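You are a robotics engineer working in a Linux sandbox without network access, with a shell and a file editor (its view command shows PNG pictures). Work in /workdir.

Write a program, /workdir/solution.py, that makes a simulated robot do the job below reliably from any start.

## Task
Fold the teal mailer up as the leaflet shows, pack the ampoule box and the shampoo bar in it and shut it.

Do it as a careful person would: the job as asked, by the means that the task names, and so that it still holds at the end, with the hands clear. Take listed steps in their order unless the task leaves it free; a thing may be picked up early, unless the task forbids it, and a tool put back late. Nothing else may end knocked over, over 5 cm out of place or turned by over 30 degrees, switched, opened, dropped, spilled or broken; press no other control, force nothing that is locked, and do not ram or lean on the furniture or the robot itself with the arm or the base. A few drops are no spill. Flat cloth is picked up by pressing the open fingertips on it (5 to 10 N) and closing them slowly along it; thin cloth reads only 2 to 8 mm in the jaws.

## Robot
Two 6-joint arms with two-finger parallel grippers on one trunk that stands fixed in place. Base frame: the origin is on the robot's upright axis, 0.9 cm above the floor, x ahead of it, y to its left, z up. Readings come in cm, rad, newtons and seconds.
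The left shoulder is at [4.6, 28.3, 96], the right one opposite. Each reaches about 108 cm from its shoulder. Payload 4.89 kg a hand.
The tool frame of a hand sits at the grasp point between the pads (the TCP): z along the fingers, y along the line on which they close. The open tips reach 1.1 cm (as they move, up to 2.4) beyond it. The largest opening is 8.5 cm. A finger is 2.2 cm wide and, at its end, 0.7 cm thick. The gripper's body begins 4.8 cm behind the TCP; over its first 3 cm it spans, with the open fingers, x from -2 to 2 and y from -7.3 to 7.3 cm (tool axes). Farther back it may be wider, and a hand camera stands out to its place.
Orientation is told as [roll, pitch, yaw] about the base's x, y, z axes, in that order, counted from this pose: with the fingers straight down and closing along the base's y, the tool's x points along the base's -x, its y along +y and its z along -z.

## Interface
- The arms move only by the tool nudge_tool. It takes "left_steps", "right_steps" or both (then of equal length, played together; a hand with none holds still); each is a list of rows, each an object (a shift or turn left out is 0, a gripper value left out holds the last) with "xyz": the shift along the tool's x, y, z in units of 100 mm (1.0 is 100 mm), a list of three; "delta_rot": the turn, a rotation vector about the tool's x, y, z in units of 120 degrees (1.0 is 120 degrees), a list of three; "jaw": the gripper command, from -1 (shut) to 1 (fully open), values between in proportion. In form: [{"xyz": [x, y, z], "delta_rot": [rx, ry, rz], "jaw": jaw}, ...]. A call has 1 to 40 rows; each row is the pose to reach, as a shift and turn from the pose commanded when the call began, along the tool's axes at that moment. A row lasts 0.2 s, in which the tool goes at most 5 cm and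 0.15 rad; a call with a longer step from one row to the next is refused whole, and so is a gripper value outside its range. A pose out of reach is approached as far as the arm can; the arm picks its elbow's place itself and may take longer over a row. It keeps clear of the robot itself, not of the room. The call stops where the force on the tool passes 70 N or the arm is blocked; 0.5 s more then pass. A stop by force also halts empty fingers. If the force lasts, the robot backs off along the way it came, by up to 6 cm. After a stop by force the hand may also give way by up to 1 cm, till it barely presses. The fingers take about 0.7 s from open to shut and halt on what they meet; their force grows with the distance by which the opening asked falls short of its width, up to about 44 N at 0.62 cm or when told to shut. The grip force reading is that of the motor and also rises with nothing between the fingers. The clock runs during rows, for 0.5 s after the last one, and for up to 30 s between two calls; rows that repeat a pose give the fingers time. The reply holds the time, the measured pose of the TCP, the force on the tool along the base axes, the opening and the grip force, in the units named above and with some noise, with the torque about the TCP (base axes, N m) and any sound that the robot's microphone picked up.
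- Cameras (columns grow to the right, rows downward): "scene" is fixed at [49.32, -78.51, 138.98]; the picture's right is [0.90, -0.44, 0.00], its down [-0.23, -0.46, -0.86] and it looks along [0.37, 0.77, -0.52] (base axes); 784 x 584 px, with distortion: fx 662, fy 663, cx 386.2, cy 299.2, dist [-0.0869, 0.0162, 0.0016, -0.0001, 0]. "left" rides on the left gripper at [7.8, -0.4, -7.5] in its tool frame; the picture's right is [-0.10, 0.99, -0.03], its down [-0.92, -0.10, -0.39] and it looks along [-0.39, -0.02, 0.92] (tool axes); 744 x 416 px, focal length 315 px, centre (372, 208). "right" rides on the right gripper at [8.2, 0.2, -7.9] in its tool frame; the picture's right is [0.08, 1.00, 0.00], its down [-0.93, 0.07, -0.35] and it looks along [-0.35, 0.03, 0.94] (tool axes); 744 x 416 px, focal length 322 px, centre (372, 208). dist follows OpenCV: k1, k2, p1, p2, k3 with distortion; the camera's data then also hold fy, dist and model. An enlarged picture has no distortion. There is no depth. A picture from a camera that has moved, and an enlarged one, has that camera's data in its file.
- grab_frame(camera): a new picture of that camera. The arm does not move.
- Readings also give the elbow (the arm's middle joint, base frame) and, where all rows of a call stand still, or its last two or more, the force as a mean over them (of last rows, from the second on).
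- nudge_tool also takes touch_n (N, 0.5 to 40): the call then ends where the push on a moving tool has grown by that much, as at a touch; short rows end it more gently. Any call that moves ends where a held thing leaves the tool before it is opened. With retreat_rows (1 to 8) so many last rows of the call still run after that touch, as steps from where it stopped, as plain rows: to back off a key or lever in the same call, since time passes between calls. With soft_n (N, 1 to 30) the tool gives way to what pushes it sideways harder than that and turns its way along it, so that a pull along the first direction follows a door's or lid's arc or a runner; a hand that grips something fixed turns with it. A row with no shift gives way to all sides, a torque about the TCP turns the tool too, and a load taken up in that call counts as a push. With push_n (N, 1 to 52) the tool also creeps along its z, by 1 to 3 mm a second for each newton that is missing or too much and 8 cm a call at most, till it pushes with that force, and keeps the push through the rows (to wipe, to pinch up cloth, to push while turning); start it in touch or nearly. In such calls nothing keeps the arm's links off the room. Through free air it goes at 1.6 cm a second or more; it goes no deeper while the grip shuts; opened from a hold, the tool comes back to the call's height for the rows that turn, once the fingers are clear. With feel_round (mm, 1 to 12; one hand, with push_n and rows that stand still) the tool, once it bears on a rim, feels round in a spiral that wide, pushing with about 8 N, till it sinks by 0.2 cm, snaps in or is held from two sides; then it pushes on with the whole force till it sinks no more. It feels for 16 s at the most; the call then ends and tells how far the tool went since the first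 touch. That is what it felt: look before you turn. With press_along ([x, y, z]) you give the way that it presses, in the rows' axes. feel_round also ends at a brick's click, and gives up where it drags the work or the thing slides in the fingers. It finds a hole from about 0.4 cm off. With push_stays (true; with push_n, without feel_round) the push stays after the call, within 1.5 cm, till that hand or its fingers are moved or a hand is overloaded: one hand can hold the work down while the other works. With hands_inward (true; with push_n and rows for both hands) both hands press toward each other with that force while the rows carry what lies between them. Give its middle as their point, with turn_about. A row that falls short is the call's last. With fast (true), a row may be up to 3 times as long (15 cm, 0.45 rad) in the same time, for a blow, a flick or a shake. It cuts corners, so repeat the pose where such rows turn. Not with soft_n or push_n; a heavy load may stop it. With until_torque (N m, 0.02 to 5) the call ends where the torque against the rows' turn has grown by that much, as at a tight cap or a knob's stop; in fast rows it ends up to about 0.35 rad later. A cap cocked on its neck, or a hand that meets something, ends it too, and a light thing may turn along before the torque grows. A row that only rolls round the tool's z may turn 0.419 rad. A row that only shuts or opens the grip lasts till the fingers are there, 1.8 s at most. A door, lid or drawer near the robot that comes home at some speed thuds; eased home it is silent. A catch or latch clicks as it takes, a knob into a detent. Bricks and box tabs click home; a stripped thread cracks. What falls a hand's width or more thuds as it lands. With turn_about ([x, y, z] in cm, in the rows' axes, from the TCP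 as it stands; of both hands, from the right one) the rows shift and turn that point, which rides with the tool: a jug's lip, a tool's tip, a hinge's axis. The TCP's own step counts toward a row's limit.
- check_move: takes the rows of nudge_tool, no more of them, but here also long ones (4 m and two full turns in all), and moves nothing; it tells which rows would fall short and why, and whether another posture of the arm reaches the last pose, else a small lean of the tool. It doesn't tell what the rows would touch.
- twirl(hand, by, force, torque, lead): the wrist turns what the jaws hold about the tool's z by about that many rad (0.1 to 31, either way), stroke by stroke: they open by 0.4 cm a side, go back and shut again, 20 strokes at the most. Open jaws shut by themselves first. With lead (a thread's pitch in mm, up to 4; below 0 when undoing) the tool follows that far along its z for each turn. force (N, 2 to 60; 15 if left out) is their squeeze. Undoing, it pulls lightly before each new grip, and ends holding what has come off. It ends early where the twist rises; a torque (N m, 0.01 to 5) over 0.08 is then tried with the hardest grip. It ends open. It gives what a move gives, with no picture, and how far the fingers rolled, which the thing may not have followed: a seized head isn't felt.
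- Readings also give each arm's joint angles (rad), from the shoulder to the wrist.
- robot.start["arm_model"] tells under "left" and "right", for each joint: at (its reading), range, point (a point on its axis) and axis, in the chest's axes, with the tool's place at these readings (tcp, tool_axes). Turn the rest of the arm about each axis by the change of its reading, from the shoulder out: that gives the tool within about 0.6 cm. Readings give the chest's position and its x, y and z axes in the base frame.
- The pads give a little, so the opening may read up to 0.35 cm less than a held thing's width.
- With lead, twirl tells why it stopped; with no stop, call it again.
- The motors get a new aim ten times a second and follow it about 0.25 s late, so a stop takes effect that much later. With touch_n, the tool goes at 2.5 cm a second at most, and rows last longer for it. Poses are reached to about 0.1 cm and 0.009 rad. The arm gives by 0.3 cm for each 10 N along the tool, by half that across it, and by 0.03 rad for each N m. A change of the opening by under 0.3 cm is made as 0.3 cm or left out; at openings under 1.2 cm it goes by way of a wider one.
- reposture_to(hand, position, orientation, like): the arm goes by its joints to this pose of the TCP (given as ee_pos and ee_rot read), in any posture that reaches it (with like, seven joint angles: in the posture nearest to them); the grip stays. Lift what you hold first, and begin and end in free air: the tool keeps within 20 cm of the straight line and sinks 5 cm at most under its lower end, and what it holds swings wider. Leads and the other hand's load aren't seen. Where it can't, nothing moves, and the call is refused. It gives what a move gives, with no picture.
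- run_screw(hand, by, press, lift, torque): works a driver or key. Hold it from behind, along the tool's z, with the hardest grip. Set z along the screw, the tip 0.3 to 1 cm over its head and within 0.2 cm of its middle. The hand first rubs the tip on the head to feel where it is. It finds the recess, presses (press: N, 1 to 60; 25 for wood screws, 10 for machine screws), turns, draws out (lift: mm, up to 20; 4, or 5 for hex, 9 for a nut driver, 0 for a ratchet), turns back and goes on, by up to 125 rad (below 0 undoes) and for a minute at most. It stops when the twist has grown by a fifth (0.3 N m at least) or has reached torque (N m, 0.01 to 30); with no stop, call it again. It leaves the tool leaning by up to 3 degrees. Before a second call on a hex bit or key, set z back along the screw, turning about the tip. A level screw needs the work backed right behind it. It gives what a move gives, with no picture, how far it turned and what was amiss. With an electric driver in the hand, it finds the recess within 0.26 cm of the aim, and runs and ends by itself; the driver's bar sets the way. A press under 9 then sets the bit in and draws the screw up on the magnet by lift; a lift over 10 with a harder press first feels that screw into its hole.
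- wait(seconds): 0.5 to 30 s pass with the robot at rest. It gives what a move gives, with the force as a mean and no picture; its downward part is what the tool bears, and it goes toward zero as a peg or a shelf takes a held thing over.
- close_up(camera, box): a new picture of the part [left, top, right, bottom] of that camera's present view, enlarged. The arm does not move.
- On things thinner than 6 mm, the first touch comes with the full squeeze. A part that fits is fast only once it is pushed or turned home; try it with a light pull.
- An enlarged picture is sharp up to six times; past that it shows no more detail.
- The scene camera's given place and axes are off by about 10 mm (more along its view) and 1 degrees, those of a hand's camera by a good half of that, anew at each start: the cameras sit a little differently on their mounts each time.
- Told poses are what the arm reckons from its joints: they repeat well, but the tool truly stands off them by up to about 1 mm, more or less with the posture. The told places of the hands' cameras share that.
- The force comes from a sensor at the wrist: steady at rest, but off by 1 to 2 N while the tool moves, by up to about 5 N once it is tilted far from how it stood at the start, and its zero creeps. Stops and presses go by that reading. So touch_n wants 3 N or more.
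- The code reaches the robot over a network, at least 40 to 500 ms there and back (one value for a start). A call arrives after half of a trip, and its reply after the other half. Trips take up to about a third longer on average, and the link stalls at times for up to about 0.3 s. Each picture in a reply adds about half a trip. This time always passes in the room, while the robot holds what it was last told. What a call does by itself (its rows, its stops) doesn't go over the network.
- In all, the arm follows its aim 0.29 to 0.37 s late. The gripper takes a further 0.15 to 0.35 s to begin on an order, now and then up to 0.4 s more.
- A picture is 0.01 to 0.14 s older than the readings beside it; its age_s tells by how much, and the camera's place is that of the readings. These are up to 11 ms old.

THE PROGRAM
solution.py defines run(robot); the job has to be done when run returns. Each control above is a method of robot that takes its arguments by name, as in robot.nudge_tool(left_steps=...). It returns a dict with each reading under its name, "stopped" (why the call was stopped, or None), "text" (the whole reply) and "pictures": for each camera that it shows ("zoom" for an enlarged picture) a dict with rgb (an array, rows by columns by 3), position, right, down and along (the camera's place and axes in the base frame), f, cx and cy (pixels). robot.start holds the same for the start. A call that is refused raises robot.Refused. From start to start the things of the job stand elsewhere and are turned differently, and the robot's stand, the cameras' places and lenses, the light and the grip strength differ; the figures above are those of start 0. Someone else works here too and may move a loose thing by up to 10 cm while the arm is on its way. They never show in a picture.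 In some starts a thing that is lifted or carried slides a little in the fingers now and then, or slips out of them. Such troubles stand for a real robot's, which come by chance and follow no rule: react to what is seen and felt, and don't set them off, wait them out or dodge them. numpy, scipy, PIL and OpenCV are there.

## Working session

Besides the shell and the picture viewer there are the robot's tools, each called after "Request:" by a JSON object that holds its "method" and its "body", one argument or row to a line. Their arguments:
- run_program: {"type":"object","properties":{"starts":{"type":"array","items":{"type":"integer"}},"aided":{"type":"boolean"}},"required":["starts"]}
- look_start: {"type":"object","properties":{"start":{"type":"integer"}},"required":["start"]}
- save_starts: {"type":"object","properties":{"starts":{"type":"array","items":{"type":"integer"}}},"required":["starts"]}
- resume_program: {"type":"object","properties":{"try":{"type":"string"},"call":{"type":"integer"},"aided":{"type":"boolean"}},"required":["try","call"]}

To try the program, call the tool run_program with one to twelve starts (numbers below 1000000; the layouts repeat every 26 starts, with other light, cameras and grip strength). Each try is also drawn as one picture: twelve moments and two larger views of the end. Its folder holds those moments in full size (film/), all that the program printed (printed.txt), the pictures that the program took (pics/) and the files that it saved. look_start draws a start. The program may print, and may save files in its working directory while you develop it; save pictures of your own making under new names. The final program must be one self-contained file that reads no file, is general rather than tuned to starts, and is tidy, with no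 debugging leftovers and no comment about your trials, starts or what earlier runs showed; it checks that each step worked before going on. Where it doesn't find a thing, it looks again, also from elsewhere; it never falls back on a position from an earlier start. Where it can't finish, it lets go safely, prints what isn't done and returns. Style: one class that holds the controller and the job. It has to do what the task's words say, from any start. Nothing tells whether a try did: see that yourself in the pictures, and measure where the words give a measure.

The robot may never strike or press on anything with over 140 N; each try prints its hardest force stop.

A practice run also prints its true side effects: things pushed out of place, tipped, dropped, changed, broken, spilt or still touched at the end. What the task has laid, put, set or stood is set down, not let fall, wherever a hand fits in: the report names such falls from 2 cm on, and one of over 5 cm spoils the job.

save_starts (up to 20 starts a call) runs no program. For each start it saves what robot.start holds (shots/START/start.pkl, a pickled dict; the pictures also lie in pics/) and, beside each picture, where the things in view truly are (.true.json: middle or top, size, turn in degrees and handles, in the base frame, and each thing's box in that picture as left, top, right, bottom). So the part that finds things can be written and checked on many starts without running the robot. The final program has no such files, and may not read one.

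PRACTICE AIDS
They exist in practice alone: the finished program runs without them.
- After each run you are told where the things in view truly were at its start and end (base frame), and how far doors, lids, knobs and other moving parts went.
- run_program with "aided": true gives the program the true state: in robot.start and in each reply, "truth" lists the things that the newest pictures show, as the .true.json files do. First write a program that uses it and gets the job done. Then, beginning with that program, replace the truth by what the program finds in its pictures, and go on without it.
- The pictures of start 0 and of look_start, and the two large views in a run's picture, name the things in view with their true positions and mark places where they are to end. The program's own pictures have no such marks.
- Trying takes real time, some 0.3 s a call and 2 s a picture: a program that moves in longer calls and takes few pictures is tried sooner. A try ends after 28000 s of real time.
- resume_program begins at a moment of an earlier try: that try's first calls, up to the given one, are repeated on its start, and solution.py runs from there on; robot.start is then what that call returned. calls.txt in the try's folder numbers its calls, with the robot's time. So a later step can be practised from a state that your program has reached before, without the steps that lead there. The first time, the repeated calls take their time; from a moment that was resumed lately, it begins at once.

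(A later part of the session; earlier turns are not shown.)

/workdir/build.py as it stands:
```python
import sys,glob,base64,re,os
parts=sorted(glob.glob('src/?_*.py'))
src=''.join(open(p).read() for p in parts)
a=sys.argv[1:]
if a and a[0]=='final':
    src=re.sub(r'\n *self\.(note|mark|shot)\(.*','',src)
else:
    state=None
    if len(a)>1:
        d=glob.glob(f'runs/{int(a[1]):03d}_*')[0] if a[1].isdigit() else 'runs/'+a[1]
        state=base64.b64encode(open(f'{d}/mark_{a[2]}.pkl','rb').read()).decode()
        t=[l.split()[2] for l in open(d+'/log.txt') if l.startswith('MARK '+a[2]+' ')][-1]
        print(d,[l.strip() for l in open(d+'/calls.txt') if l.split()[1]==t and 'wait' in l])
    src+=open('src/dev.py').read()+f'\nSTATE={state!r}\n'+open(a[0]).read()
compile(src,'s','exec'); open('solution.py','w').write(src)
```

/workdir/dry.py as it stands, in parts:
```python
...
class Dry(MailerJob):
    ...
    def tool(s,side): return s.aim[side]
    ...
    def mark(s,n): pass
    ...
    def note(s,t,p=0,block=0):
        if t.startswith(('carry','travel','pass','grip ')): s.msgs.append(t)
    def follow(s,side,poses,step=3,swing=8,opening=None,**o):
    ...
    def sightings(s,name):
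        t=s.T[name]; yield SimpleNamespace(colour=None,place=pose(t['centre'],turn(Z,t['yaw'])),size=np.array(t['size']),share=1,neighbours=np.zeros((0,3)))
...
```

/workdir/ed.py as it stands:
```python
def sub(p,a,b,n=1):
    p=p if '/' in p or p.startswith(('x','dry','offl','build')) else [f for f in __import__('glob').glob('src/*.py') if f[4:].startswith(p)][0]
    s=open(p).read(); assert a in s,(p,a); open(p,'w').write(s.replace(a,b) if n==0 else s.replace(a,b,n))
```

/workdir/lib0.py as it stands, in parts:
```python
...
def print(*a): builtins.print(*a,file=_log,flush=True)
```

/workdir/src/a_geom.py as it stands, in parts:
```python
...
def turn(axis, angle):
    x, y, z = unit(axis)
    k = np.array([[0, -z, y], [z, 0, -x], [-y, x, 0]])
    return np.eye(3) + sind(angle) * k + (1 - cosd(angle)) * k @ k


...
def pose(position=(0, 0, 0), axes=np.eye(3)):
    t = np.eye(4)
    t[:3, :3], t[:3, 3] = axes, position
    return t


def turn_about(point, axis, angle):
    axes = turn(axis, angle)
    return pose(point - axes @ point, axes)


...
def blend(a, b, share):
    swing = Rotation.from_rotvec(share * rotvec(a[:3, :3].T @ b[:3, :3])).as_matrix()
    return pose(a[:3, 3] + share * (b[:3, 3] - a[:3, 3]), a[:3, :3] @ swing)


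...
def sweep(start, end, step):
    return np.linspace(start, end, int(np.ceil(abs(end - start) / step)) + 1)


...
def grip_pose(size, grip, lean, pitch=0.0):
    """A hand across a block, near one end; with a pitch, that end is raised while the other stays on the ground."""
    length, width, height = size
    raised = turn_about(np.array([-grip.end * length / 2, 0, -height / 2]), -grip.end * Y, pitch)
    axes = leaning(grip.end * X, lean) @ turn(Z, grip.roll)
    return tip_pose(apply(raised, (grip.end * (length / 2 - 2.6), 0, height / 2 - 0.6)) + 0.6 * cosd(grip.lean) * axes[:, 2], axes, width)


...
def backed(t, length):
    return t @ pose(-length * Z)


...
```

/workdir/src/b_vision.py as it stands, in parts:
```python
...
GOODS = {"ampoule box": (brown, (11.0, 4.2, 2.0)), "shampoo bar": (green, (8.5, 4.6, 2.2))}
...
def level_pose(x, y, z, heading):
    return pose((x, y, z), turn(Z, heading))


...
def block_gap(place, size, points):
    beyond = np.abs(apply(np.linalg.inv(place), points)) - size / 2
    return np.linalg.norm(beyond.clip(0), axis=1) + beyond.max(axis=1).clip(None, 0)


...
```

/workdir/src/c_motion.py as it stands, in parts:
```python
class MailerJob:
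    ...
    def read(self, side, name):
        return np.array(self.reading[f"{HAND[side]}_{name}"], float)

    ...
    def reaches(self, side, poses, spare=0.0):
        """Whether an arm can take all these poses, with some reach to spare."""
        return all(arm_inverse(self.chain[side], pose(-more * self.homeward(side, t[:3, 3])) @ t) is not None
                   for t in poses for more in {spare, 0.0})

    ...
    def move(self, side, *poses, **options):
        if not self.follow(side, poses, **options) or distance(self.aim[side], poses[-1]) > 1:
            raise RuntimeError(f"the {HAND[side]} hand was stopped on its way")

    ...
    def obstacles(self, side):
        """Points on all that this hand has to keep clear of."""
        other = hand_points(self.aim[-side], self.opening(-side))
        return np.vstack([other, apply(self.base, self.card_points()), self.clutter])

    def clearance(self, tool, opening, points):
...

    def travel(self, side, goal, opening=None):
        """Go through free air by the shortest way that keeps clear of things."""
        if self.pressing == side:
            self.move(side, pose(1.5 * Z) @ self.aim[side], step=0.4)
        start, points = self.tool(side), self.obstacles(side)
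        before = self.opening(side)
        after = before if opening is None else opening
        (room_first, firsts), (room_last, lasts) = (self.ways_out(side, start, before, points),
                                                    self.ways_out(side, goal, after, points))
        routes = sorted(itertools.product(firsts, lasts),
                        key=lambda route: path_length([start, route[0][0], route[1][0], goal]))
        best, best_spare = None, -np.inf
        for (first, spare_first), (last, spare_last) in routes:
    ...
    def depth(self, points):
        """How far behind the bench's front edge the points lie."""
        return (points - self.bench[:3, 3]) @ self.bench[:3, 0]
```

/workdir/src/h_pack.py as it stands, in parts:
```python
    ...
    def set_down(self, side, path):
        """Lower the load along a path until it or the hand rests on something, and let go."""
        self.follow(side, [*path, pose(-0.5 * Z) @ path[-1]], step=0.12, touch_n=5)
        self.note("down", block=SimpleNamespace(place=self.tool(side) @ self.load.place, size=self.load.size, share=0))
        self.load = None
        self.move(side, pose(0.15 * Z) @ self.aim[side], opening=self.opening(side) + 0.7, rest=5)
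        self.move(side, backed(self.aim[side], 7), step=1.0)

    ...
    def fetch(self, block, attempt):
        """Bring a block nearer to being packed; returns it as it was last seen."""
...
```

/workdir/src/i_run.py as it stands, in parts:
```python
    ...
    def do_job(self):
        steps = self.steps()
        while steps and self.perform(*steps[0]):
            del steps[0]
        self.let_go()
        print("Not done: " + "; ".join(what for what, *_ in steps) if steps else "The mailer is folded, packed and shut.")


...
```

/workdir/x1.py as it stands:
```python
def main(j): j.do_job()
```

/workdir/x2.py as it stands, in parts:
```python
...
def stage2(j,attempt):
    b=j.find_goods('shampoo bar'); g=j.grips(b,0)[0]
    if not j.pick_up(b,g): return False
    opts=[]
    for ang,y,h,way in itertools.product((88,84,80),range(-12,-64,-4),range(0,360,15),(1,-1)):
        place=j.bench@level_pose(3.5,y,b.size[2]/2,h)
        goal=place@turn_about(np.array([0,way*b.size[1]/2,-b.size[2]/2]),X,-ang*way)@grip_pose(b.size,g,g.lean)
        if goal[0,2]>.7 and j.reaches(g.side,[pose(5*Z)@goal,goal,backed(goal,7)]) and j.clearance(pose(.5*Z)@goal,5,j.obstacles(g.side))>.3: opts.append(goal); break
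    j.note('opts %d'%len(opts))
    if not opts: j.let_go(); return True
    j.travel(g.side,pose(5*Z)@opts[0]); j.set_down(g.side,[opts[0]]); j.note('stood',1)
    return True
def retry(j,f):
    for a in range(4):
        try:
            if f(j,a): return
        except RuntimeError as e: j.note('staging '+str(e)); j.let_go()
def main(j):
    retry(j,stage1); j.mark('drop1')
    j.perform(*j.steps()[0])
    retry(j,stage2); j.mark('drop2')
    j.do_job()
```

```bash
cd /workdir && cat > t_st.py <<'EOF'
from dry import *
import dry
j=Dry('058_start37','ampoule')
b=next(j.sightings('shampoo bar')); j.load=None
for end in (1,-1):
  g=SimpleNamespace(side=-1,end=end,roll=0,lean=0)
  pts=j.obstacles(-1); pts=pts[block_gap(b.place,b.size*(1,1,9),pts)>3]
  res=[]
  for ang,x,y,h,way in itertools.product((76,70,66),(3.5,5,7),range(-12,-64,-6),range(0,360,20),(1,-1)):
    place=j.bench@level_pose(x,y,b.size[2]/2,h)
    goal=place@turn_about(np.array([0,way*b.size[1]/2,-b.size[2]/2]),X,-ang*way)@grip_pose(b.size,g,g.lean)
    if j.reaches(-1,[pose(5*Z)@goal,goal,backed(goal,7)]):
        res.append((round(j.clearance(pose(.5*Z)@goal,5,pts),1),ang,x,y,h,way,goal[:3,3].round().tolist(),goal[:3,2].round(1).tolist()))
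  res.sort(reverse=True); print(len(res)); [print(r) for r in res[:6]]
print(j.bench.round(1))
EOF
python3 t_st.py 2>&1 | head -c 4000
```

```text
1917
(np.float64(0.2), 70, 3.5, -12, 260, -1, [58.0, -13.0, 82.0], [0.9, -0.2, -0.3])
(np.float64(0.2), 70, 3.5, -12, 100, 1, [58.0, -11.0, 82.0], [0.9, 0.1, -0.3])
(np.float64(0.2), 70, 3.5, -18, 260, -1, [58.0, -19.0, 82.0], [0.9, -0.2, -0.3])
(np.float64(0.2), 70, 3.5, -18, 100, 1, [58.0, -17.0, 82.0], [0.9, 0.1, -0.3])
(np.float64(0.2), 70, 3.5, -24, 260, -1, [58.0, -24.0, 82.0], [0.9, -0.2, -0.3])
(np.float64(0.2), 70, 3.5, -30, 260, -1, [57.0, -30.0, 82.0], [0.9, -0.2, -0.3])
1917
(np.float64(0.2), 70, 3.5, -12, 280, -1, [58.0, -11.0, 82.0], [0.9, 0.1, -0.3])
(np.float64(0.2), 70, 3.5, -12, 80, 1, [58.0, -13.0, 82.0], [0.9, -0.2, -0.3])
(np.float64(0.2), 70, 3.5, -18, 280, -1, [58.0, -17.0, 82.0], [0.9, 0.1, -0.3])
(np.float64(0.2), 70, 3.5, -18, 80, 1, [58.0, -19.0, 82.0], [0.9, -0.2, -0.3])
(np.float64(0.2), 70, 3.5, -24, 80, 1, [58.0, -24.0, 82.0], [0.9, -0.2, -0.3])
(np.float64(0.2), 70, 3.5, -30, 80, 1, [57.0, -30.0, 82.0], [0.9, -0.2, -0.3])
[[ 1.   0.1  0.  60.1]
 [-0.1  1.   0.   0. ]
 [ 0.   0.   1.  78.8]
 [ 0.   0.   0.   1. ]]
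```

```bash
cd /workdir && python3 - <<'EOF'
s=open('x2.py').read()
s=s.replace("itertools.product((88,84,80),range(-12,-64,-4),range(0,360,15),(1,-1))","itertools.product((82,76,70),range(-24,-64,-6),range(0,360,20),(1,-1))").replace("j.obstacles(g.side))>.3","j.obstacles(g.side))>.05").replace("level_pose(3.5,y","level_pose(4,y")
s=s[:s.index("def main")]+"def main(j):\n    retry(j,stage2); j.mark('drop2')\n    j.do_job()\n"
open('x2.py','w').write(s)
EOF
python3 build.py x2.py 058_start37 ampoule
```

```text
runs/058_start37 ['476 919.3 s wait']
```

Request:
{"method": "resume_program", "body": {
  "try": "058_start37",
  "call": 476,
  "aided": true
}}

```text
start 37: the program ran to its end; ended at 1098 s after 98 calls; force stops 0; side effects: none; picture: runs/059_start37/film.png
truly, at the start (base frame, cm): teal mailer middle [73.1, 8.4, 78.9], turned -75.0 degrees; ampoule box middle [88.5, -35.1, 80.2], turned -61.0 degrees; teal mailer inside top [73.4, 8.5, 79.0], turned -75.0 degrees; shampoo bar middle [77.8, -37.5, 80.7], turned -38.0 degrees; teal mailer left front ear middle [62.0, 17.6, 78.9], turned to -0.0 degrees (shut 90.0, open 0.0); teal mailer front wall middle [65.0, 6.2, 78.9], turned to -0.0 degrees (shut 90.0, open 0.0); teal mailer left outer wall middle [69.7, 20.9, 78.9], turned to -0.0 degrees (shut 90.0, open 0.0); teal mailer left wall top middle [68.8, 24.3, 78.9], turned to 0.0 degrees (shut 90.0, open 0.0); kit board middle [79.4, -29.1, 79.1], turned -57.0 degrees; teal mailer left inner wall middle [67.9, 27.7, 78.9], turned to 0.0 degrees (shut 90.0, open 0.0); rubber stamp middle [91.6, -48.0, 82.6], turned -93.0 degrees; teal mailer left back ear middle [78.0, 21.8, 78.9], turned to 0.0 degrees (shut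 90.0, open 0.0); teal mailer right front ear middle [68.1, -5.1, 78.9], turned to -0.0 degrees (shut 90.0, open 0.0); block of goods-in forms middle [87.7, -62.5, 79.2], turned -108.0 degrees; teal mailer back wall middle [81.2, 10.6, 78.9], turned to -0.0 degrees (shut 90.0, open 0.0); teal mailer right outer wall middle [76.4, -4.2, 78.9], turned to -0.0 degrees (shut 90.0, open 0.0)
truly, at the end (base frame, cm): teal mailer middle [70.4, 7.8, 78.9], turned -88.0 degrees; ampoule box middle [70.2, 7.8, 80.0], turned -88.0 degrees; teal mailer inside top [70.8, 7.8, 79.0], turned -88.0 degrees; shampoo bar middle [70.8, 7.9, 82.1], turned -89.0 degrees; teal mailer left wall top middle [70.2, 17.3, 85.3], turned to 93.4 degrees (shut 90.0, open 0.0); teal mailer right wall top middle [70.7, -1.6, 85.3], turned to 93.5 degrees (shut 90.0, open 0.0); teal mailer left outer wall middle [70.2, 17.6, 82.1], turned to 89.6 degrees (shut 90.0, open 0.0); teal mailer right outer wall middle [70.7, -2.0, 82.1], turned to 89.6 degrees (shut 90.0, open 0.0); teal mailer left front ear middle [67.3, 17.2, 82.0], turned to 89.5 degrees (shut 90.0, open 0.0); teal mailer left inner wall middle [70.2, 16.9, 82.1], turned to 85.9 degrees (shut 90.0, open 0.0); teal mailer right lid wing middle [70.8, -0.8, 82.7], turned to 90.7 degrees (shut 90.0, open 0.0); teal mailer left lid wing middle [70.4, 16.3, 82.7], turned to 93.0 degrees (shut 90.0, open 0.0); teal mailer right inner wall middle [70.7, -1.2, 82.1], turned to 85.9 degrees (shut 90.0, open 0.0); kit board middle [79.4, -29.1, 79.1], turned -57.0 degrees; teal mailer lid middle [70.5, 7.8, 85.1], turned to 91.3 degrees (shut 90.0, open 0.0); teal mailer front wall middle [65.2, 7.7, 82.0], turned to 89.3 degrees (shut 90.0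, open 0.0)
truly, parts that move: teal mailer left front ear turns from 90 (shut) to 0 (open) degrees: -0 at the start, -0 to 89.6 on the way, 89.5 at the end; teal mailer front wall turns from 90 (shut) to 0 (open) degrees: -0 at the start, -0 to 89.5 on the way, 89.3 at the end; teal mailer left outer wall turns from 90 (shut) to 0 (open) degrees: -0 at the start, -0 to 90 on the way, 89.6 at the end; teal mailer left wall top turns from 90 (shut) to 0 (open) degrees: 0 at the start, 0 to 93.5 on the way, 93.4 at the end; teal mailer left inner wall turns from 90 (shut) to 0 (open) degrees: 0 at the start, 0 to 85.9 on the way, 85.9 at the end; teal mailer left back ear turns from 90 (shut) to 0 (open) degrees: 0 at the start, 0 to 89.6 on the way, 89.5 at the end; teal mailer right front ear turns from 90 (shut) to 0 (open) degrees: -0 at the start, -0 to 90.1 on the way, 89.7 at the end; teal mailer back wall turns from 90 (shut) to 0 (open) degrees: -0 at the start, -0 to 91.2 on the way, 91.1 at the end
The mailer is folded, packed and shut.
```

```bash
cd /workdir && cut -c1-230 runs/059_start37/log.txt | grep -v "wedge" | head -c 5000
```

```text
919 #2 sight scene [ 77. -39.  80.] 1.00  | e(-0.08,0.02,0.04,-0.3) front=90(88) back=90(88) lid=-31(-28) flap=72(57) Lfe=90(90) Lbe=90(90) Lo=90(90) Lt=93(90) Li=86(90) Lw=93(93) Rt=94(90) Rw=91(91)
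927 #6 measured sh1.00 [8.01 4.34 2.19] true[8.0, 4.3, 2.3] off[0.02 0.1  0.07] yaw-0.4 tilt0(1) inbox[  7.  -45.4   1.8]  | e(-0.08,0.02,0.04,-0.3)
927 #6 grip -48 [-1, 1, 0, 0]  | e(-0.08,0.02,0.04,-0.3)
927 #6 grip 13 [1, 1, 0, 45]  | e(-0.08,0.02,0.04,-0.3)
932 #7 before sh1.00 [8.01 4.34 2.19] true[8.0, 4.3, 2.3] off[0.07 0.04 0.07] yaw-0.5 tilt0(1) inbox[  7.  -45.4   1.8]  | e(-0.08,0.02,0.04,-0.3)
941 #7 gripped 4.28 14  | e(-0.08,0.02,0.04,-0.3)
944 #7 opts 0  | e(-0.08,0.02,0.04,-0.3)
951 #7 down sh0.00 [8.01 4.34 2.19] true[8.0, 4.3, 2.3] off[ 0.05 -0.02  0.13] yaw0.1 tilt0(1) inbox[  7.1 -45.4   1.8]  | e(-0.08,0.02,0.04,-0.3)
MARK drop2 961.8
962 #9 sight scene [ 77. -39.  80.] 1.00  | e(-0.08,0.02,0.04,-0.3) Rfe=90(90) Ri=86(90)
972 #13 measured sh1.00 [7.98 4.31 2.18] true[8.0, 4.3, 2.3] off[ 0.03 -0.13 -0.02] yaw0.3 tilt0(1) inbox[  7.  -45.4   1.8]  | e(-0.08,0.02,0.04,-0.3) Ro=90(90)
972 #13 grip -48 [-1, 1, 0, 0]  | e(-0.08,0.02,0.04,-0.3)
972 #13 grip 13 [1, -1, 0, 45]  | e(-0.08,0.02,0.04,-0.3)
980 #14 before sh1.00 [7.98 4.31 2.18] true[8.0, 4.3, 2.3] off[ 0.16 -0.05 -0.02] yaw-0.2 tilt0(1) inbox[  7.  -45.4   1.8]  | e(-0.08,0.02,0.04,-0.3)
989 #14 gripped 4.28 16  | e(-0.08,0.02,0.04,-0.3)
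996 #17 look 0.77 0.50 0.00  | e(0.01,0.06,0.04,-0.1)
1004 #17 down sh0.00 [7.98 4.31 2.18] true[8.0, 4.3, 2.3] off[ 0.13  0.03 -0.05] yaw-0.3 tilt1(0) inbox[ 0.3 -0.1  3.2]  | e(0.01,0.06,0.04,-0.1)
1009 #20 look 0.87 0.50 0.00  | e(0.02,0.05,0.04,-0.1) flap=65
1017 #24 measured sh1.00 [7.97 4.29 2.21] true[8.0, 4.3, 2.3] off[ 0.08 -0.08  0.05] yaw-0.1 tilt0(2) inbox[ 0.3 -0.1  3.2]  | e(0.02,0.05,0.04,-0.1)
1017 #24 == shampoo  | e(0.02,0.05,0.04,-0.1)
MARK shampoo 1018.5
1023 #27 look 0.73 0.45 0.00  | e(-0.06,0.01,0.04,-0.3)
1023 #27 look 0.73 0.45 0.00  | e(-0.06,0.01,0.04,-0.3) Lw=93(90)
1030 #30 look 0.81 0.32 0.00 R[-6,-1,33]o4.0 | e(-0.02,0.09,0.04,0.0) Lw=93(94)
1030 #30 look 0.81 0.32 0.00 R[-6,-1,33]o4.0 | e(-0.02,0.10,0.04,0.0) flap=65(52) Lw=93(95)
1076 #30 pressed L[4,0,14]o6.8 R[-6,-1,32]o4.0 | e(-0.02,0.09,0.04,-1.0) lid=92 flap=88
1096 #33 look 0.82 0.53 0.00  | e(0.08,0.10,0.04,-0.6) lid=91(91)
1096 #33 look 0.81 0.50 0.00  | e(0.08,0.10,0.04,-0.6)
1096 #33 == shut  | e(0.08,0.10,0.04,-0.6)
MARK shut 1098.1
```

```bash
cd /workdir && python3 - <<'EOF'
s=open('x2.py').read()
a=s.index("    opts=[]"); b=s.index("    j.travel(g.side,pose(5*Z)@opts[0])")
s=s[:a]+'''    place=j.bench@level_pose(3.5,-30,b.size[2]/2,260 if g.end==1 else 280); way=-1
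    opts=[place@turn_about(np.array([0,way*b.size[1]/2,-b.size[2]/2]),X,-76*way)@grip_pose(b.size,g,g.lean)]
'''+s[b:]
open('x2.py','w').write(s)
EOF
python3 build.py x2.py 058_start37 ampoule
```

```text
runs/058_start37 ['476 919.3 s wait']
```

Request:
{"method": "resume_program", "body": {
  "try": "058_start37",
  "call": 476,
  "aided": true
}}

```text
start 37: the program ran to its end; ended at 987 s after 72 calls; force stops 0; side effects: none; picture: runs/060_start37/film.png
truly, at the start (base frame, cm): teal mailer middle [73.1, 8.4, 78.9], turned -75.0 degrees; ampoule box middle [88.5, -35.1, 80.2], turned -61.0 degrees; teal mailer inside top [73.4, 8.5, 79.0], turned -75.0 degrees; shampoo bar middle [77.8, -37.5, 80.7], turned -38.0 degrees; teal mailer left front ear middle [62.0, 17.6, 78.9], turned to -0.0 degrees (shut 90.0, open 0.0); teal mailer front wall middle [65.0, 6.2, 78.9], turned to -0.0 degrees (shut 90.0, open 0.0); teal mailer left outer wall middle [69.7, 20.9, 78.9], turned to -0.0 degrees (shut 90.0, open 0.0); teal mailer left wall top middle [68.8, 24.3, 78.9], turned to 0.0 degrees (shut 90.0, open 0.0); kit board middle [79.4, -29.1, 79.1], turned -57.0 degrees; teal mailer left inner wall middle [67.9, 27.7, 78.9], turned to 0.0 degrees (shut 90.0, open 0.0); rubber stamp middle [91.6, -48.0, 82.6], turned -93.0 degrees; teal mailer left back ear middle [78.0, 21.8, 78.9], turned to 0.0 degrees (shut 90.0, open 0.0); teal mailer right front ear middle [68.1, -5.1, 78.9], turned to -0.0 degrees (shut 90.0, open 0.0); block of goods-in forms middle [87.7, -62.5, 79.2], turned -108.0 degrees; teal mailer back wall middle [81.2, 10.6, 78.9], turned to -0.0 degrees (shut 90.0, open 0.0); teal mailer right outer wall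 middle [76.4, -4.2, 78.9], turned to -0.0 degrees (shut 90.0, open 0.0)
truly, at the end (base frame, cm): teal mailer middle [70.3, 7.8, 78.9], turned -89.0 degrees; ampoule box middle [70.1, 7.8, 80.0], turned -88.0 degrees; teal mailer inside top [70.6, 7.8, 79.0], turned -89.0 degrees; shampoo bar middle [62.1, -30.4, 79.9], turned 77.0 degrees; teal mailer left wall top middle [70.1, 17.2, 85.3], turned to 93.4 degrees (shut 90.0, open 0.0); teal mailer left lid wing middle [75.9, 16.4, 90.8], turned to 93.0 degrees (shut 90.0, open 0.0); teal mailer left outer wall middle [70.1, 17.5, 82.1], turned to 89.6 degrees (shut 90.0, open 0.0); teal mailer left inner wall middle [70.1, 16.8, 82.1], turned to 85.9 degrees (shut 90.0, open 0.0); teal mailer left back ear middle [73.0, 17.2, 81.9], turned to 89.5 degrees (shut 90.0, open 0.0); kit board middle [79.4, -29.1, 79.1], turned -57.0 degrees; teal mailer tuck flap middle [78.8, 7.9, 96.0], turned to 71.5 degrees (shut 90.0, open 0.0); teal mailer lid middle [78.1, 7.9, 89.6], turned to -31.0 degrees (shut 90.0, open 0.0); teal mailer front wall middle [65.0, 7.7, 82.0], turned to 89.5 degrees (shut 90.0, open 0.0); teal mailer back wall middle [75.5, 7.8, 82.1], turned to 89.9 degrees (shut 90.0, open 0.0); teal mailer right front ear middle [67.5, -1.7, 82.0], turned to 89.5 degrees (shut 90.0, open 0.0); teal mailer right outer wall middle [70.4, -2.0, 82.1], turned to 89.6 degrees (shut 90.0, open 0.0)
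truly, parts that move: teal mailer left front ear turns from 90 (shut) to 0 (open) degrees: -0 at the start, -0 to -0 on the way, -0 at the end; teal mailer front wall turns from 90 (shut) to 0 (open) degrees: -0 at the start, -0 to 89.5 on the way, 89.5 at the end; teal mailer left outer wall turns from 90 (shut) to 0 (open) degrees: -0 at the start, -0 to 89.6 on the way, 89.6 at the end; teal mailer left wall top turns from 90 (shut) to 0 (open) degrees: 0 at the start, 0 to 93.4 on the way, 93.4 at the end; teal mailer left inner wall turns from 90 (shut) to 0 (open) degrees: 0 at the start, 0 to 85.9 on the way, 85.9 at the end; teal mailer left back ear turns from 90 (shut) to 0 (open) degrees: 0 at the start, 0 to 89.5 on the way, 89.5 at the end; teal mailer right front ear turns from 90 (shut) to 0 (open) degrees: -0 at the start, -0 to 89.5 on the way, 89.5 at the end; teal mailer back wall turns from 90 (shut) to 0 (open) degrees: -0 at the start, -0 to 89.9 on the way, 89.9 at the end
Trying to pack the shampoo bar: the right hand has no free way to [ 63. -37.  98.]
Trying to pack the shampoo bar: the right hand has no free way to [ 63. -37.  98.]
Trying to pack the shampoo bar: the right hand has no free way to [ 63. -37.  98.]
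Trying to pack the shampoo bar: the right hand has no free way to [ 63. -37.  98.]
Trying to pack the shampoo bar: the right hand has no free way to [ 63. -37.  98.]
Trying to pack the shampoo bar: the right hand has no free way to [ 63. -37.  98.]
Trying to pack the shampoo bar: the right hand has no free way to [ 63. -37.  98.]
Trying to pack the shampoo bar: the right hand has no free way to [ 63. -37.  98.]
Not done: pack the shampoo bar; shut the lid
```

```bash
cd /workdir && cut -c1-230 runs/060_start37/log.txt | grep -v "wedge" | head -c 6000
```

```text
919 #2 sight scene [ 77. -39.  80.] 1.00  | e(-0.08,0.02,0.04,-0.3) front=90(88) back=90(88) lid=-31(-28) flap=72(57) Lo=90(90) Lt=93(90) Li=86(90) Lw=93(93) Rfe=90(90) Rt=94(90) Ri=86(90) Rw=91(91)
927 #6 measured sh1.00 [8.01 4.33 2.19] true[8.0, 4.3, 2.3] off[0.02 0.1  0.07] yaw-0.4 tilt0(1) inbox[  7.  -45.4   1.8]  | e(-0.08,0.02,0.04,-0.3)
927 #6 grip -48 [-1, 1, 0, 0]  | e(-0.08,0.02,0.04,-0.3)
927 #6 grip 13 [1, 1, 0, 45]  | e(-0.08,0.02,0.04,-0.3)
932 #7 before sh1.00 [8.01 4.33 2.19] true[8.0, 4.3, 2.3] off[0.1  0.05 0.07] yaw-0.5 tilt0(1) inbox[  7.  -45.4   1.8]  | e(-0.08,0.02,0.04,-0.3)
942 #7 gripped 4.28 14  | e(-0.08,0.02,0.04,-0.3)
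961 #7 down sh0.00 [8.01 4.33 2.19] true[8.0, 4.3, 2.3] off[ 0.3  -0.01 -0.06] yaw0.0 tilt77(76) inbox[-11.3 -37.5   2.5]  | e(-0.08,0.02,0.04,-0.3) Ro=90(90)
  NOTE 965.1 ['right hand out of reach, approached as far as the arm can: row 5 (row 5: joint 4 at its end (1 is at the shoulder); short by 1.0 cm and 0.0 rad)']
965 #7 staging the right hand was stopped on its way  | e(-0.08,0.02,0.04,-0.3)
965 #9 sight scene [ 61. -33.  80.] 1.00  | e(-0.08,0.02,0.04,-0.3)
965 #9 staging the right hand has no free way to [ 63. -37.  98.]  | e(-0.08,0.02,0.04,-0.3)
965 #11 sight scene [ 61. -33.  80.] 1.00  | e(-0.08,0.02,0.04,-0.3)
965 #11 staging the right hand has no free way to [ 63. -37.  98.]  | e(-0.08,0.02,0.04,-0.3)
965 #13 sight scene [ 61. -33.  80.] 1.00  | e(-0.08,0.02,0.04,-0.3)
965 #13 staging the right hand has no free way to [ 62. -37.  98.]  | e(-0.08,0.02,0.04,-0.3)
MARK drop2 968.4
968 #15 sight scene [ 61. -33.  80.] 1.00  | e(-0.08,0.02,0.04,-0.3)
968 #16 == TROUBLE pack the shampoo bar: the right hand has no free way to [ 63. -37.  98.] travel<aim_camera<view_from<measure<find_goods<pack  | e(-0.08,0.02,0.04,-0.3) Lbe=90(90)
968 #19 look 0.81 0.32 0.00  | e(0.02,0.12,0.04,-0.0)
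968 #19 look 0.82 0.32 0.00  | e(0.02,0.13,0.04,0.1) flap=72(52) Lw=93(95)
968 #21 sight scene [ 61. -32.  80.] 1.00  | e(0.02,0.12,0.04,-0.0) flap=72(57)
968 #22 == TROUBLE pack the shampoo bar: the right hand has no free way to [ 63. -37.  98.] travel<aim_camera<view_from<measure<find_goods<pack  | e(0.02,0.12,0.04,-0.0)
968 #25 look 0.81 0.32 0.00  | e(0.02,0.12,0.04,0.0)
968 #25 look 0.79 0.33 0.00  | e(0.00,0.09,0.04,-0.0) flap=72(68)
968 #27 sight scene [ 61. -33.  80.] 1.00  | e(0.02,0.12,0.04,0.0) flap=72(57)
968 #28 == TROUBLE pack the shampoo bar: the right hand has no free way to [ 63. -37.  98.] travel<aim_camera<view_from<measure<find_goods<pack  | e(0.02,0.12,0.04,0.0)
968 #31 look 0.81 0.32 0.00  | e(0.03,0.13,0.04,0.1)
968 #31 look 0.82 0.33 0.00  | e(0.03,0.13,0.04,0.1)
968 #33 sight scene [ 61. -32.  80.] 1.00  | e(0.03,0.13,0.04,0.1)
968 #34 == TROUBLE pack the shampoo bar: the right hand has no free way to [ 63. -37.  98.] travel<aim_camera<view_from<measure<find_goods<pack  | e(0.03,0.13,0.04,0.1)
968 #37 look 0.82 0.32 0.00  | e(0.02,0.14,0.04,0.0)
968 #37 look 0.82 0.33 0.00  | e(0.02,0.13,0.04,-0.0)
968 #39 sight scene [ 61. -33.  80.] 1.00  | e(0.02,0.14,0.04,0.0)
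968 #40 == TROUBLE pack the shampoo bar: the right hand has no free way to [ 63. -37.  98.] travel<aim_camera<view_from<measure<find_goods<pack  | e(0.02,0.14,0.04,0.0)
968 #43 look 0.81 0.32 0.00  | e(0.02,0.12,0.04,0.0)
968 #43 look 0.79 0.33 0.00  | e(0.00,0.09,0.04,-0.1) flap=72(69)
968 #45 sight scene [ 61. -33.  80.] 1.00  | e(0.02,0.12,0.04,0.0) flap=72(57)
968 #46 == TROUBLE pack the shampoo bar: the right hand has no free way to [ 63. -37.  98.] travel<aim_camera<view_from<measure<find_goods<pack  | e(0.02,0.12,0.04,0.0)
968 #49 look 0.83 0.32 0.00  | e(0.03,0.13,0.04,0.1)
968 #49 look 0.84 0.33 0.00  | e(0.03,0.13,0.04,0.1)
968 #51 sight scene [ 61. -32.  80.] 1.00  | e(0.03,0.13,0.04,0.1)
968 #52 == TROUBLE pack the shampoo bar: the right hand has no free way to [ 63. -37.  98.] travel<aim_camera<view_from<measure<find_goods<pack  | e(0.03,0.13,0.04,0.1)
968 #55 look 0.81 0.32 0.00  | e(0.02,0.13,0.04,0.1)
968 #55 look 0.82 0.33 0.00  | e(0.02,0.13,0.04,0.1)
968 #57 sight scene [ 61. -33.  80.] 1.00  | e(0.02,0.13,0.04,0.1)
968 #58 == TROUBLE pack the shampoo bar: the right hand has no free way to [ 63. -37.  98.] travel<aim_camera<view_from<measure<find_goods<pack  | e(0.02,0.13,0.04,0.1)
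```

```bash
cd /workdir && python3 - <<'EOF'
from ed import sub
sub('c_','''    def travel(self, side, goal, opening=None):
        """Go through free air by the shortest way that keeps clear of things."""
        if self.pressing == side:
            self.move(side, pose(1.5 * Z) @ self.aim[side], step=0.4)
''','''    def come_free(self, side):
        """Lift a hand off what it presses, and bring it back from the edge of its reach."""
        if self.pressing == side:
            self.follow(side, [pose(1.5 * Z) @ self.aim[side]], step=0.4)
        if not self.reaches(side, [self.tool(side)]):
            way_home = (blend(self.tool(side), self.chain[side]["tool"], share) for share in sweep(0.02, 1, 0.02))
            self.move(side, next(t for t in way_home if self.reaches(side, [t], 0.5)), step=1.0)

    def travel(self, side, goal, opening=None):
        """Go through free air by the shortest way that keeps clear of things."""
        self.come_free(side)
''')
s=open('x2.py').read()
s=s.replace("level_pose(3.5,-30","level_pose(2.6,-42").replace("-76*way","-86*way")
s=s.replace("j.travel(g.side,pose(5*Z)@opts[0]); j.set_down(g.side,[opts[0]]); j.note('stood',1)",
"""j.travel(g.side,pose(7*Z)@opts[0]); j.follow(-1,[pose(-.5*Z)@opts[0]],step=.2,touch_n=4); j.note('touch',1); j.load=None
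    j.move(-1,pose(.3*Z)@j.aim[-1],opening=5.0,rest=5); j.follow(-1,[backed(j.aim[-1],4)],step=.3); j.note('stood',1); j.follow(-1,[pose(10*Z)@j.aim[-1]],step=1)""")
open('x2.py','w').write(s)
EOF
cat > t_st.py <<'EOF'
from dry import *
j=Dry('058_start37','ampoule')
b=next(j.sightings('shampoo bar')); j.load=None
g=SimpleNamespace(side=-1,end=1,roll=0,lean=0)
for ang in (86,82):
 for y in (-30,-42,-54,-60):
  for x in (2,3.5,5):
    place=j.bench@level_pose(x,y,b.size[2]/2,270); way=-1
    goal=place@turn_about(np.array([0,way*b.size[1]/2,-b.size[2]/2]),X,-ang*way)@grip_pose(b.size,g,g.lean)
    P=goal@np.linalg.inv(grip_pose(b.size,g,0))
    print(ang,y,x,[j.reaches(-1,[t]) for t in (pose(7*Z)@goal,goal,backed(goal,4))],round(j.clearance(goal,4.3,np.zeros((0,3))),1),j.depth(P[:3,3]).round(1))
EOF
python3 t_st.py
```

```text
86 -30 2 [False, False, True] 1.3 -1.1
86 -30 3.5 [False, False, True] -0.2 0.4
86 -30 5 [False, False, False] -1.0 1.9
86 -42 2 [False, True, True] 1.3 -1.1
86 -42 3.5 [False, True, True] -0.2 0.4
86 -42 5 [False, False, True] -1.0 1.9
86 -54 2 [False, False, True] 1.3 -1.1
86 -54 3.5 [False, False, True] -0.2 0.4
86 -54 5 [False, False, False] -1.0 1.9
86 -60 2 [False, False, False] 1.3 -1.1
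86 -60 3.5 [False, False, False] -0.2 0.4
86 -60 5 [False, False, False] -1.0 1.9
82 -30 2 [False, False, False] 1.3 -1.0
82 -30 3.5 [False, False, False] -0.2 0.5
82 -30 5 [False, False, False] -0.9 2.0
82 -42 2 [False, False, True] 1.3 -1.0
82 -42 3.5 [False, False, True] -0.2 0.5
82 -42 5 [False, False, True] -0.9 2.0
82 -54 2 [False, False, False] 1.3 -1.0
82 -54 3.5 [False, False, False] -0.2 0.5
82 -54 5 [False, False, False] -0.9 2.0
82 -60 2 [True, False, False] 1.3 -1.0
82 -60 3.5 [True, False, False] -0.2 0.5
82 -60 5 [True, False, False] -0.9 2.0
```

```bash
cd /workdir && cat > t_st.py <<'EOF'
from dry import *
import json
n=0
for f in sorted(glob.glob('shots/*/pics/000_scene.true.json')):
    d=json.load(open(f)); d=d if isinstance(d,list) else d.get('things',d)
    for t in d:
        if t['name'] in GOODS and (t['size'][2]>t['size'][1] or t.get('tilt',0)>12): print(f,t)
    n+=1
print(n)
j=Dry('058_start37','ampoule')
for name in GOODS:
  for yaw in (0,40,90,130):
    j=Dry('058_start37','ampoule')
    b=next(j.sightings(name)); b.size=b.size[[0,2,1]]; b.place=pose([70,-25,j.bench[2,3]+b.size[2]/2],turn(Z,yaw))
    try: j.fetch(b,0)
    except RuntimeError as e: print('EXC',e)
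    print(name,yaw,j.msgs,len(j.trace))
EOF
python3 t_st.py 2>&1 | head -c 3000; python3 build.py x1.py 060_start37 drop2
```

```text
26
ampoule box 0 ['grip -48 [-1, -1, 0, 0]', 'grip -27 [1, -1, 0, 5]'] 35
ampoule box 40 ['grip -48 [-1, 1, 0, 0]'] 34
ampoule box 90 ['grip -48 [-1, 1, 0, 0]', 'grip -27 [1, 1, 0, 5]'] 38
ampoule box 130 ['grip -48 [-1, 1, 0, 0]', 'grip -27 [1, 1, 0, 5]'] 36
shampoo bar 0 ['grip -48 [-1, -1, 0, 0]', 'grip -22 [1, -1, 0, 10]'] 35
shampoo bar 40 ['grip -48 [-1, 1, 0, 0]'] 34
shampoo bar 90 ['grip -48 [-1, 1, 0, 0]', 'grip -22 [1, 1, 0, 10]'] 37
shampoo bar 130 ['grip -48 [-1, 1, 0, 0]', 'grip -27 [1, 1, 0, 5]'] 36
runs/060_start37 ['503 968.4 s wait']
```

Request:
{"method": "resume_program", "body": {
  "try": "060_start37",
  "call": 503,
  "aided": true
}}

```text
start 37: the program ran to its end; ended at 1109 s after 79 calls; force stops 0; side effects: none; picture: runs/061_start37/film.png
truly, at the start (base frame, cm): teal mailer middle [73.1, 8.4, 78.9], turned -75.0 degrees; ampoule box middle [88.5, -35.1, 80.2], turned -61.0 degrees; teal mailer inside top [73.4, 8.5, 79.0], turned -75.0 degrees; shampoo bar middle [77.8, -37.5, 80.7], turned -38.0 degrees; teal mailer left front ear middle [62.0, 17.6, 78.9], turned to -0.0 degrees (shut 90.0, open 0.0); teal mailer front wall middle [65.0, 6.2, 78.9], turned to -0.0 degrees (shut 90.0, open 0.0); teal mailer left outer wall middle [69.7, 20.9, 78.9], turned to -0.0 degrees (shut 90.0, open 0.0); teal mailer left wall top middle [68.8, 24.3, 78.9], turned to 0.0 degrees (shut 90.0, open 0.0); kit board middle [79.4, -29.1, 79.1], turned -57.0 degrees; teal mailer left inner wall middle [67.9, 27.7, 78.9], turned to 0.0 degrees (shut 90.0, open 0.0); rubber stamp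 middle [91.6, -48.0, 82.6], turned -93.0 degrees; teal mailer left back ear middle [78.0, 21.8, 78.9], turned to 0.0 degrees (shut 90.0, open 0.0); teal mailer right front ear middle [68.1, -5.1, 78.9], turned to -0.0 degrees (shut 90.0, open 0.0); block of goods-in forms middle [87.7, -62.5, 79.2], turned -108.0 degrees; teal mailer back wall middle [81.2, 10.6, 78.9], turned to -0.0 degrees (shut 90.0, open 0.0); teal mailer right outer wall middle [76.4, -4.2, 78.9], turned to -0.0 degrees (shut 90.0, open 0.0)
truly, at the end (base frame, cm): teal mailer middle [70.3, 7.8, 78.9], turned -89.0 degrees; ampoule box middle [70.1, 7.8, 80.0], turned -88.0 degrees; teal mailer inside top [70.7, 7.8, 79.0], turned -89.0 degrees; shampoo bar middle [70.3, 7.8, 82.1], turned -88.0 degrees; teal mailer left wall top middle [70.1, 17.2, 85.3], turned to 93.4 degrees (shut 90.0, open 0.0); teal mailer right wall top middle [70.5, -1.7, 85.3], turned to 93.5 degrees (shut 90.0, open 0.0); teal mailer left outer wall middle [70.1, 17.5, 82.1], turned to 89.6 degrees (shut 90.0, open 0.0); teal mailer right outer wall middle [70.5, -2.0, 82.1], turned to 89.6 degrees (shut 90.0, open 0.0); teal mailer left front ear middle [67.2, 17.1, 82.0], turned to 89.5 degrees (shut 90.0, open 0.0); teal mailer right lid wing middle [70.7, -0.8, 82.7], turned to 90.7 degrees (shut 90.0, open 0.0); teal mailer left inner wall middle [70.1, 16.8, 82.1], turned to 85.9 degrees (shut 90.0, open 0.0); teal mailer right inner wall middle [70.5, -1.3, 82.1], turned to 85.9 degrees (shut 90.0, open 0.0); teal mailer left lid wing middle [70.3, 16.3, 82.7], turned to 93.0 degrees (shut 90.0, open 0.0); kit board middle [79.4, -29.1, 79.1], turned -57.0 degrees; teal mailer lid middle [70.3, 7.8, 85.1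], turned to 91.3 degrees (shut 90.0, open 0.0); teal mailer front wall middle [65.1, 7.7, 82.0], turned to 89.3 degrees (shut 90.0, open 0.0)
truly, parts that move: teal mailer left front ear turns from 90 (shut) to 0 (open) degrees: -0 at the start, -0 to 89.5 on the way, 89.5 at the end; teal mailer front wall turns from 90 (shut) to 0 (open) degrees: -0 at the start, -0 to 89.5 on the way, 89.3 at the end; teal mailer left outer wall turns from 90 (shut) to 0 (open) degrees: -0 at the start, -0 to 89.6 on the way, 89.6 at the end; teal mailer left wall top turns from 90 (shut) to 0 (open) degrees: 0 at the start, 0 to 93.4 on the way, 93.4 at the end; teal mailer left inner wall turns from 90 (shut) to 0 (open) degrees: 0 at the start, 0 to 85.9 on the way, 85.9 at the end; teal mailer left back ear turns from 90 (shut) to 0 (open) degrees: 0 at the start, 0 to 89.5 on the way, 89.5 at the end; teal mailer right front ear turns from 90 (shut) to 0 (open) degrees: -0 at the start, -0 to 89.6 on the way, 89.5 at the end; teal mailer back wall turns from 90 (shut) to 0 (open) degrees: -0 at the start, -0 to 91.2 on the way, 91.1 at the end
The mailer is folded, packed and shut.
```

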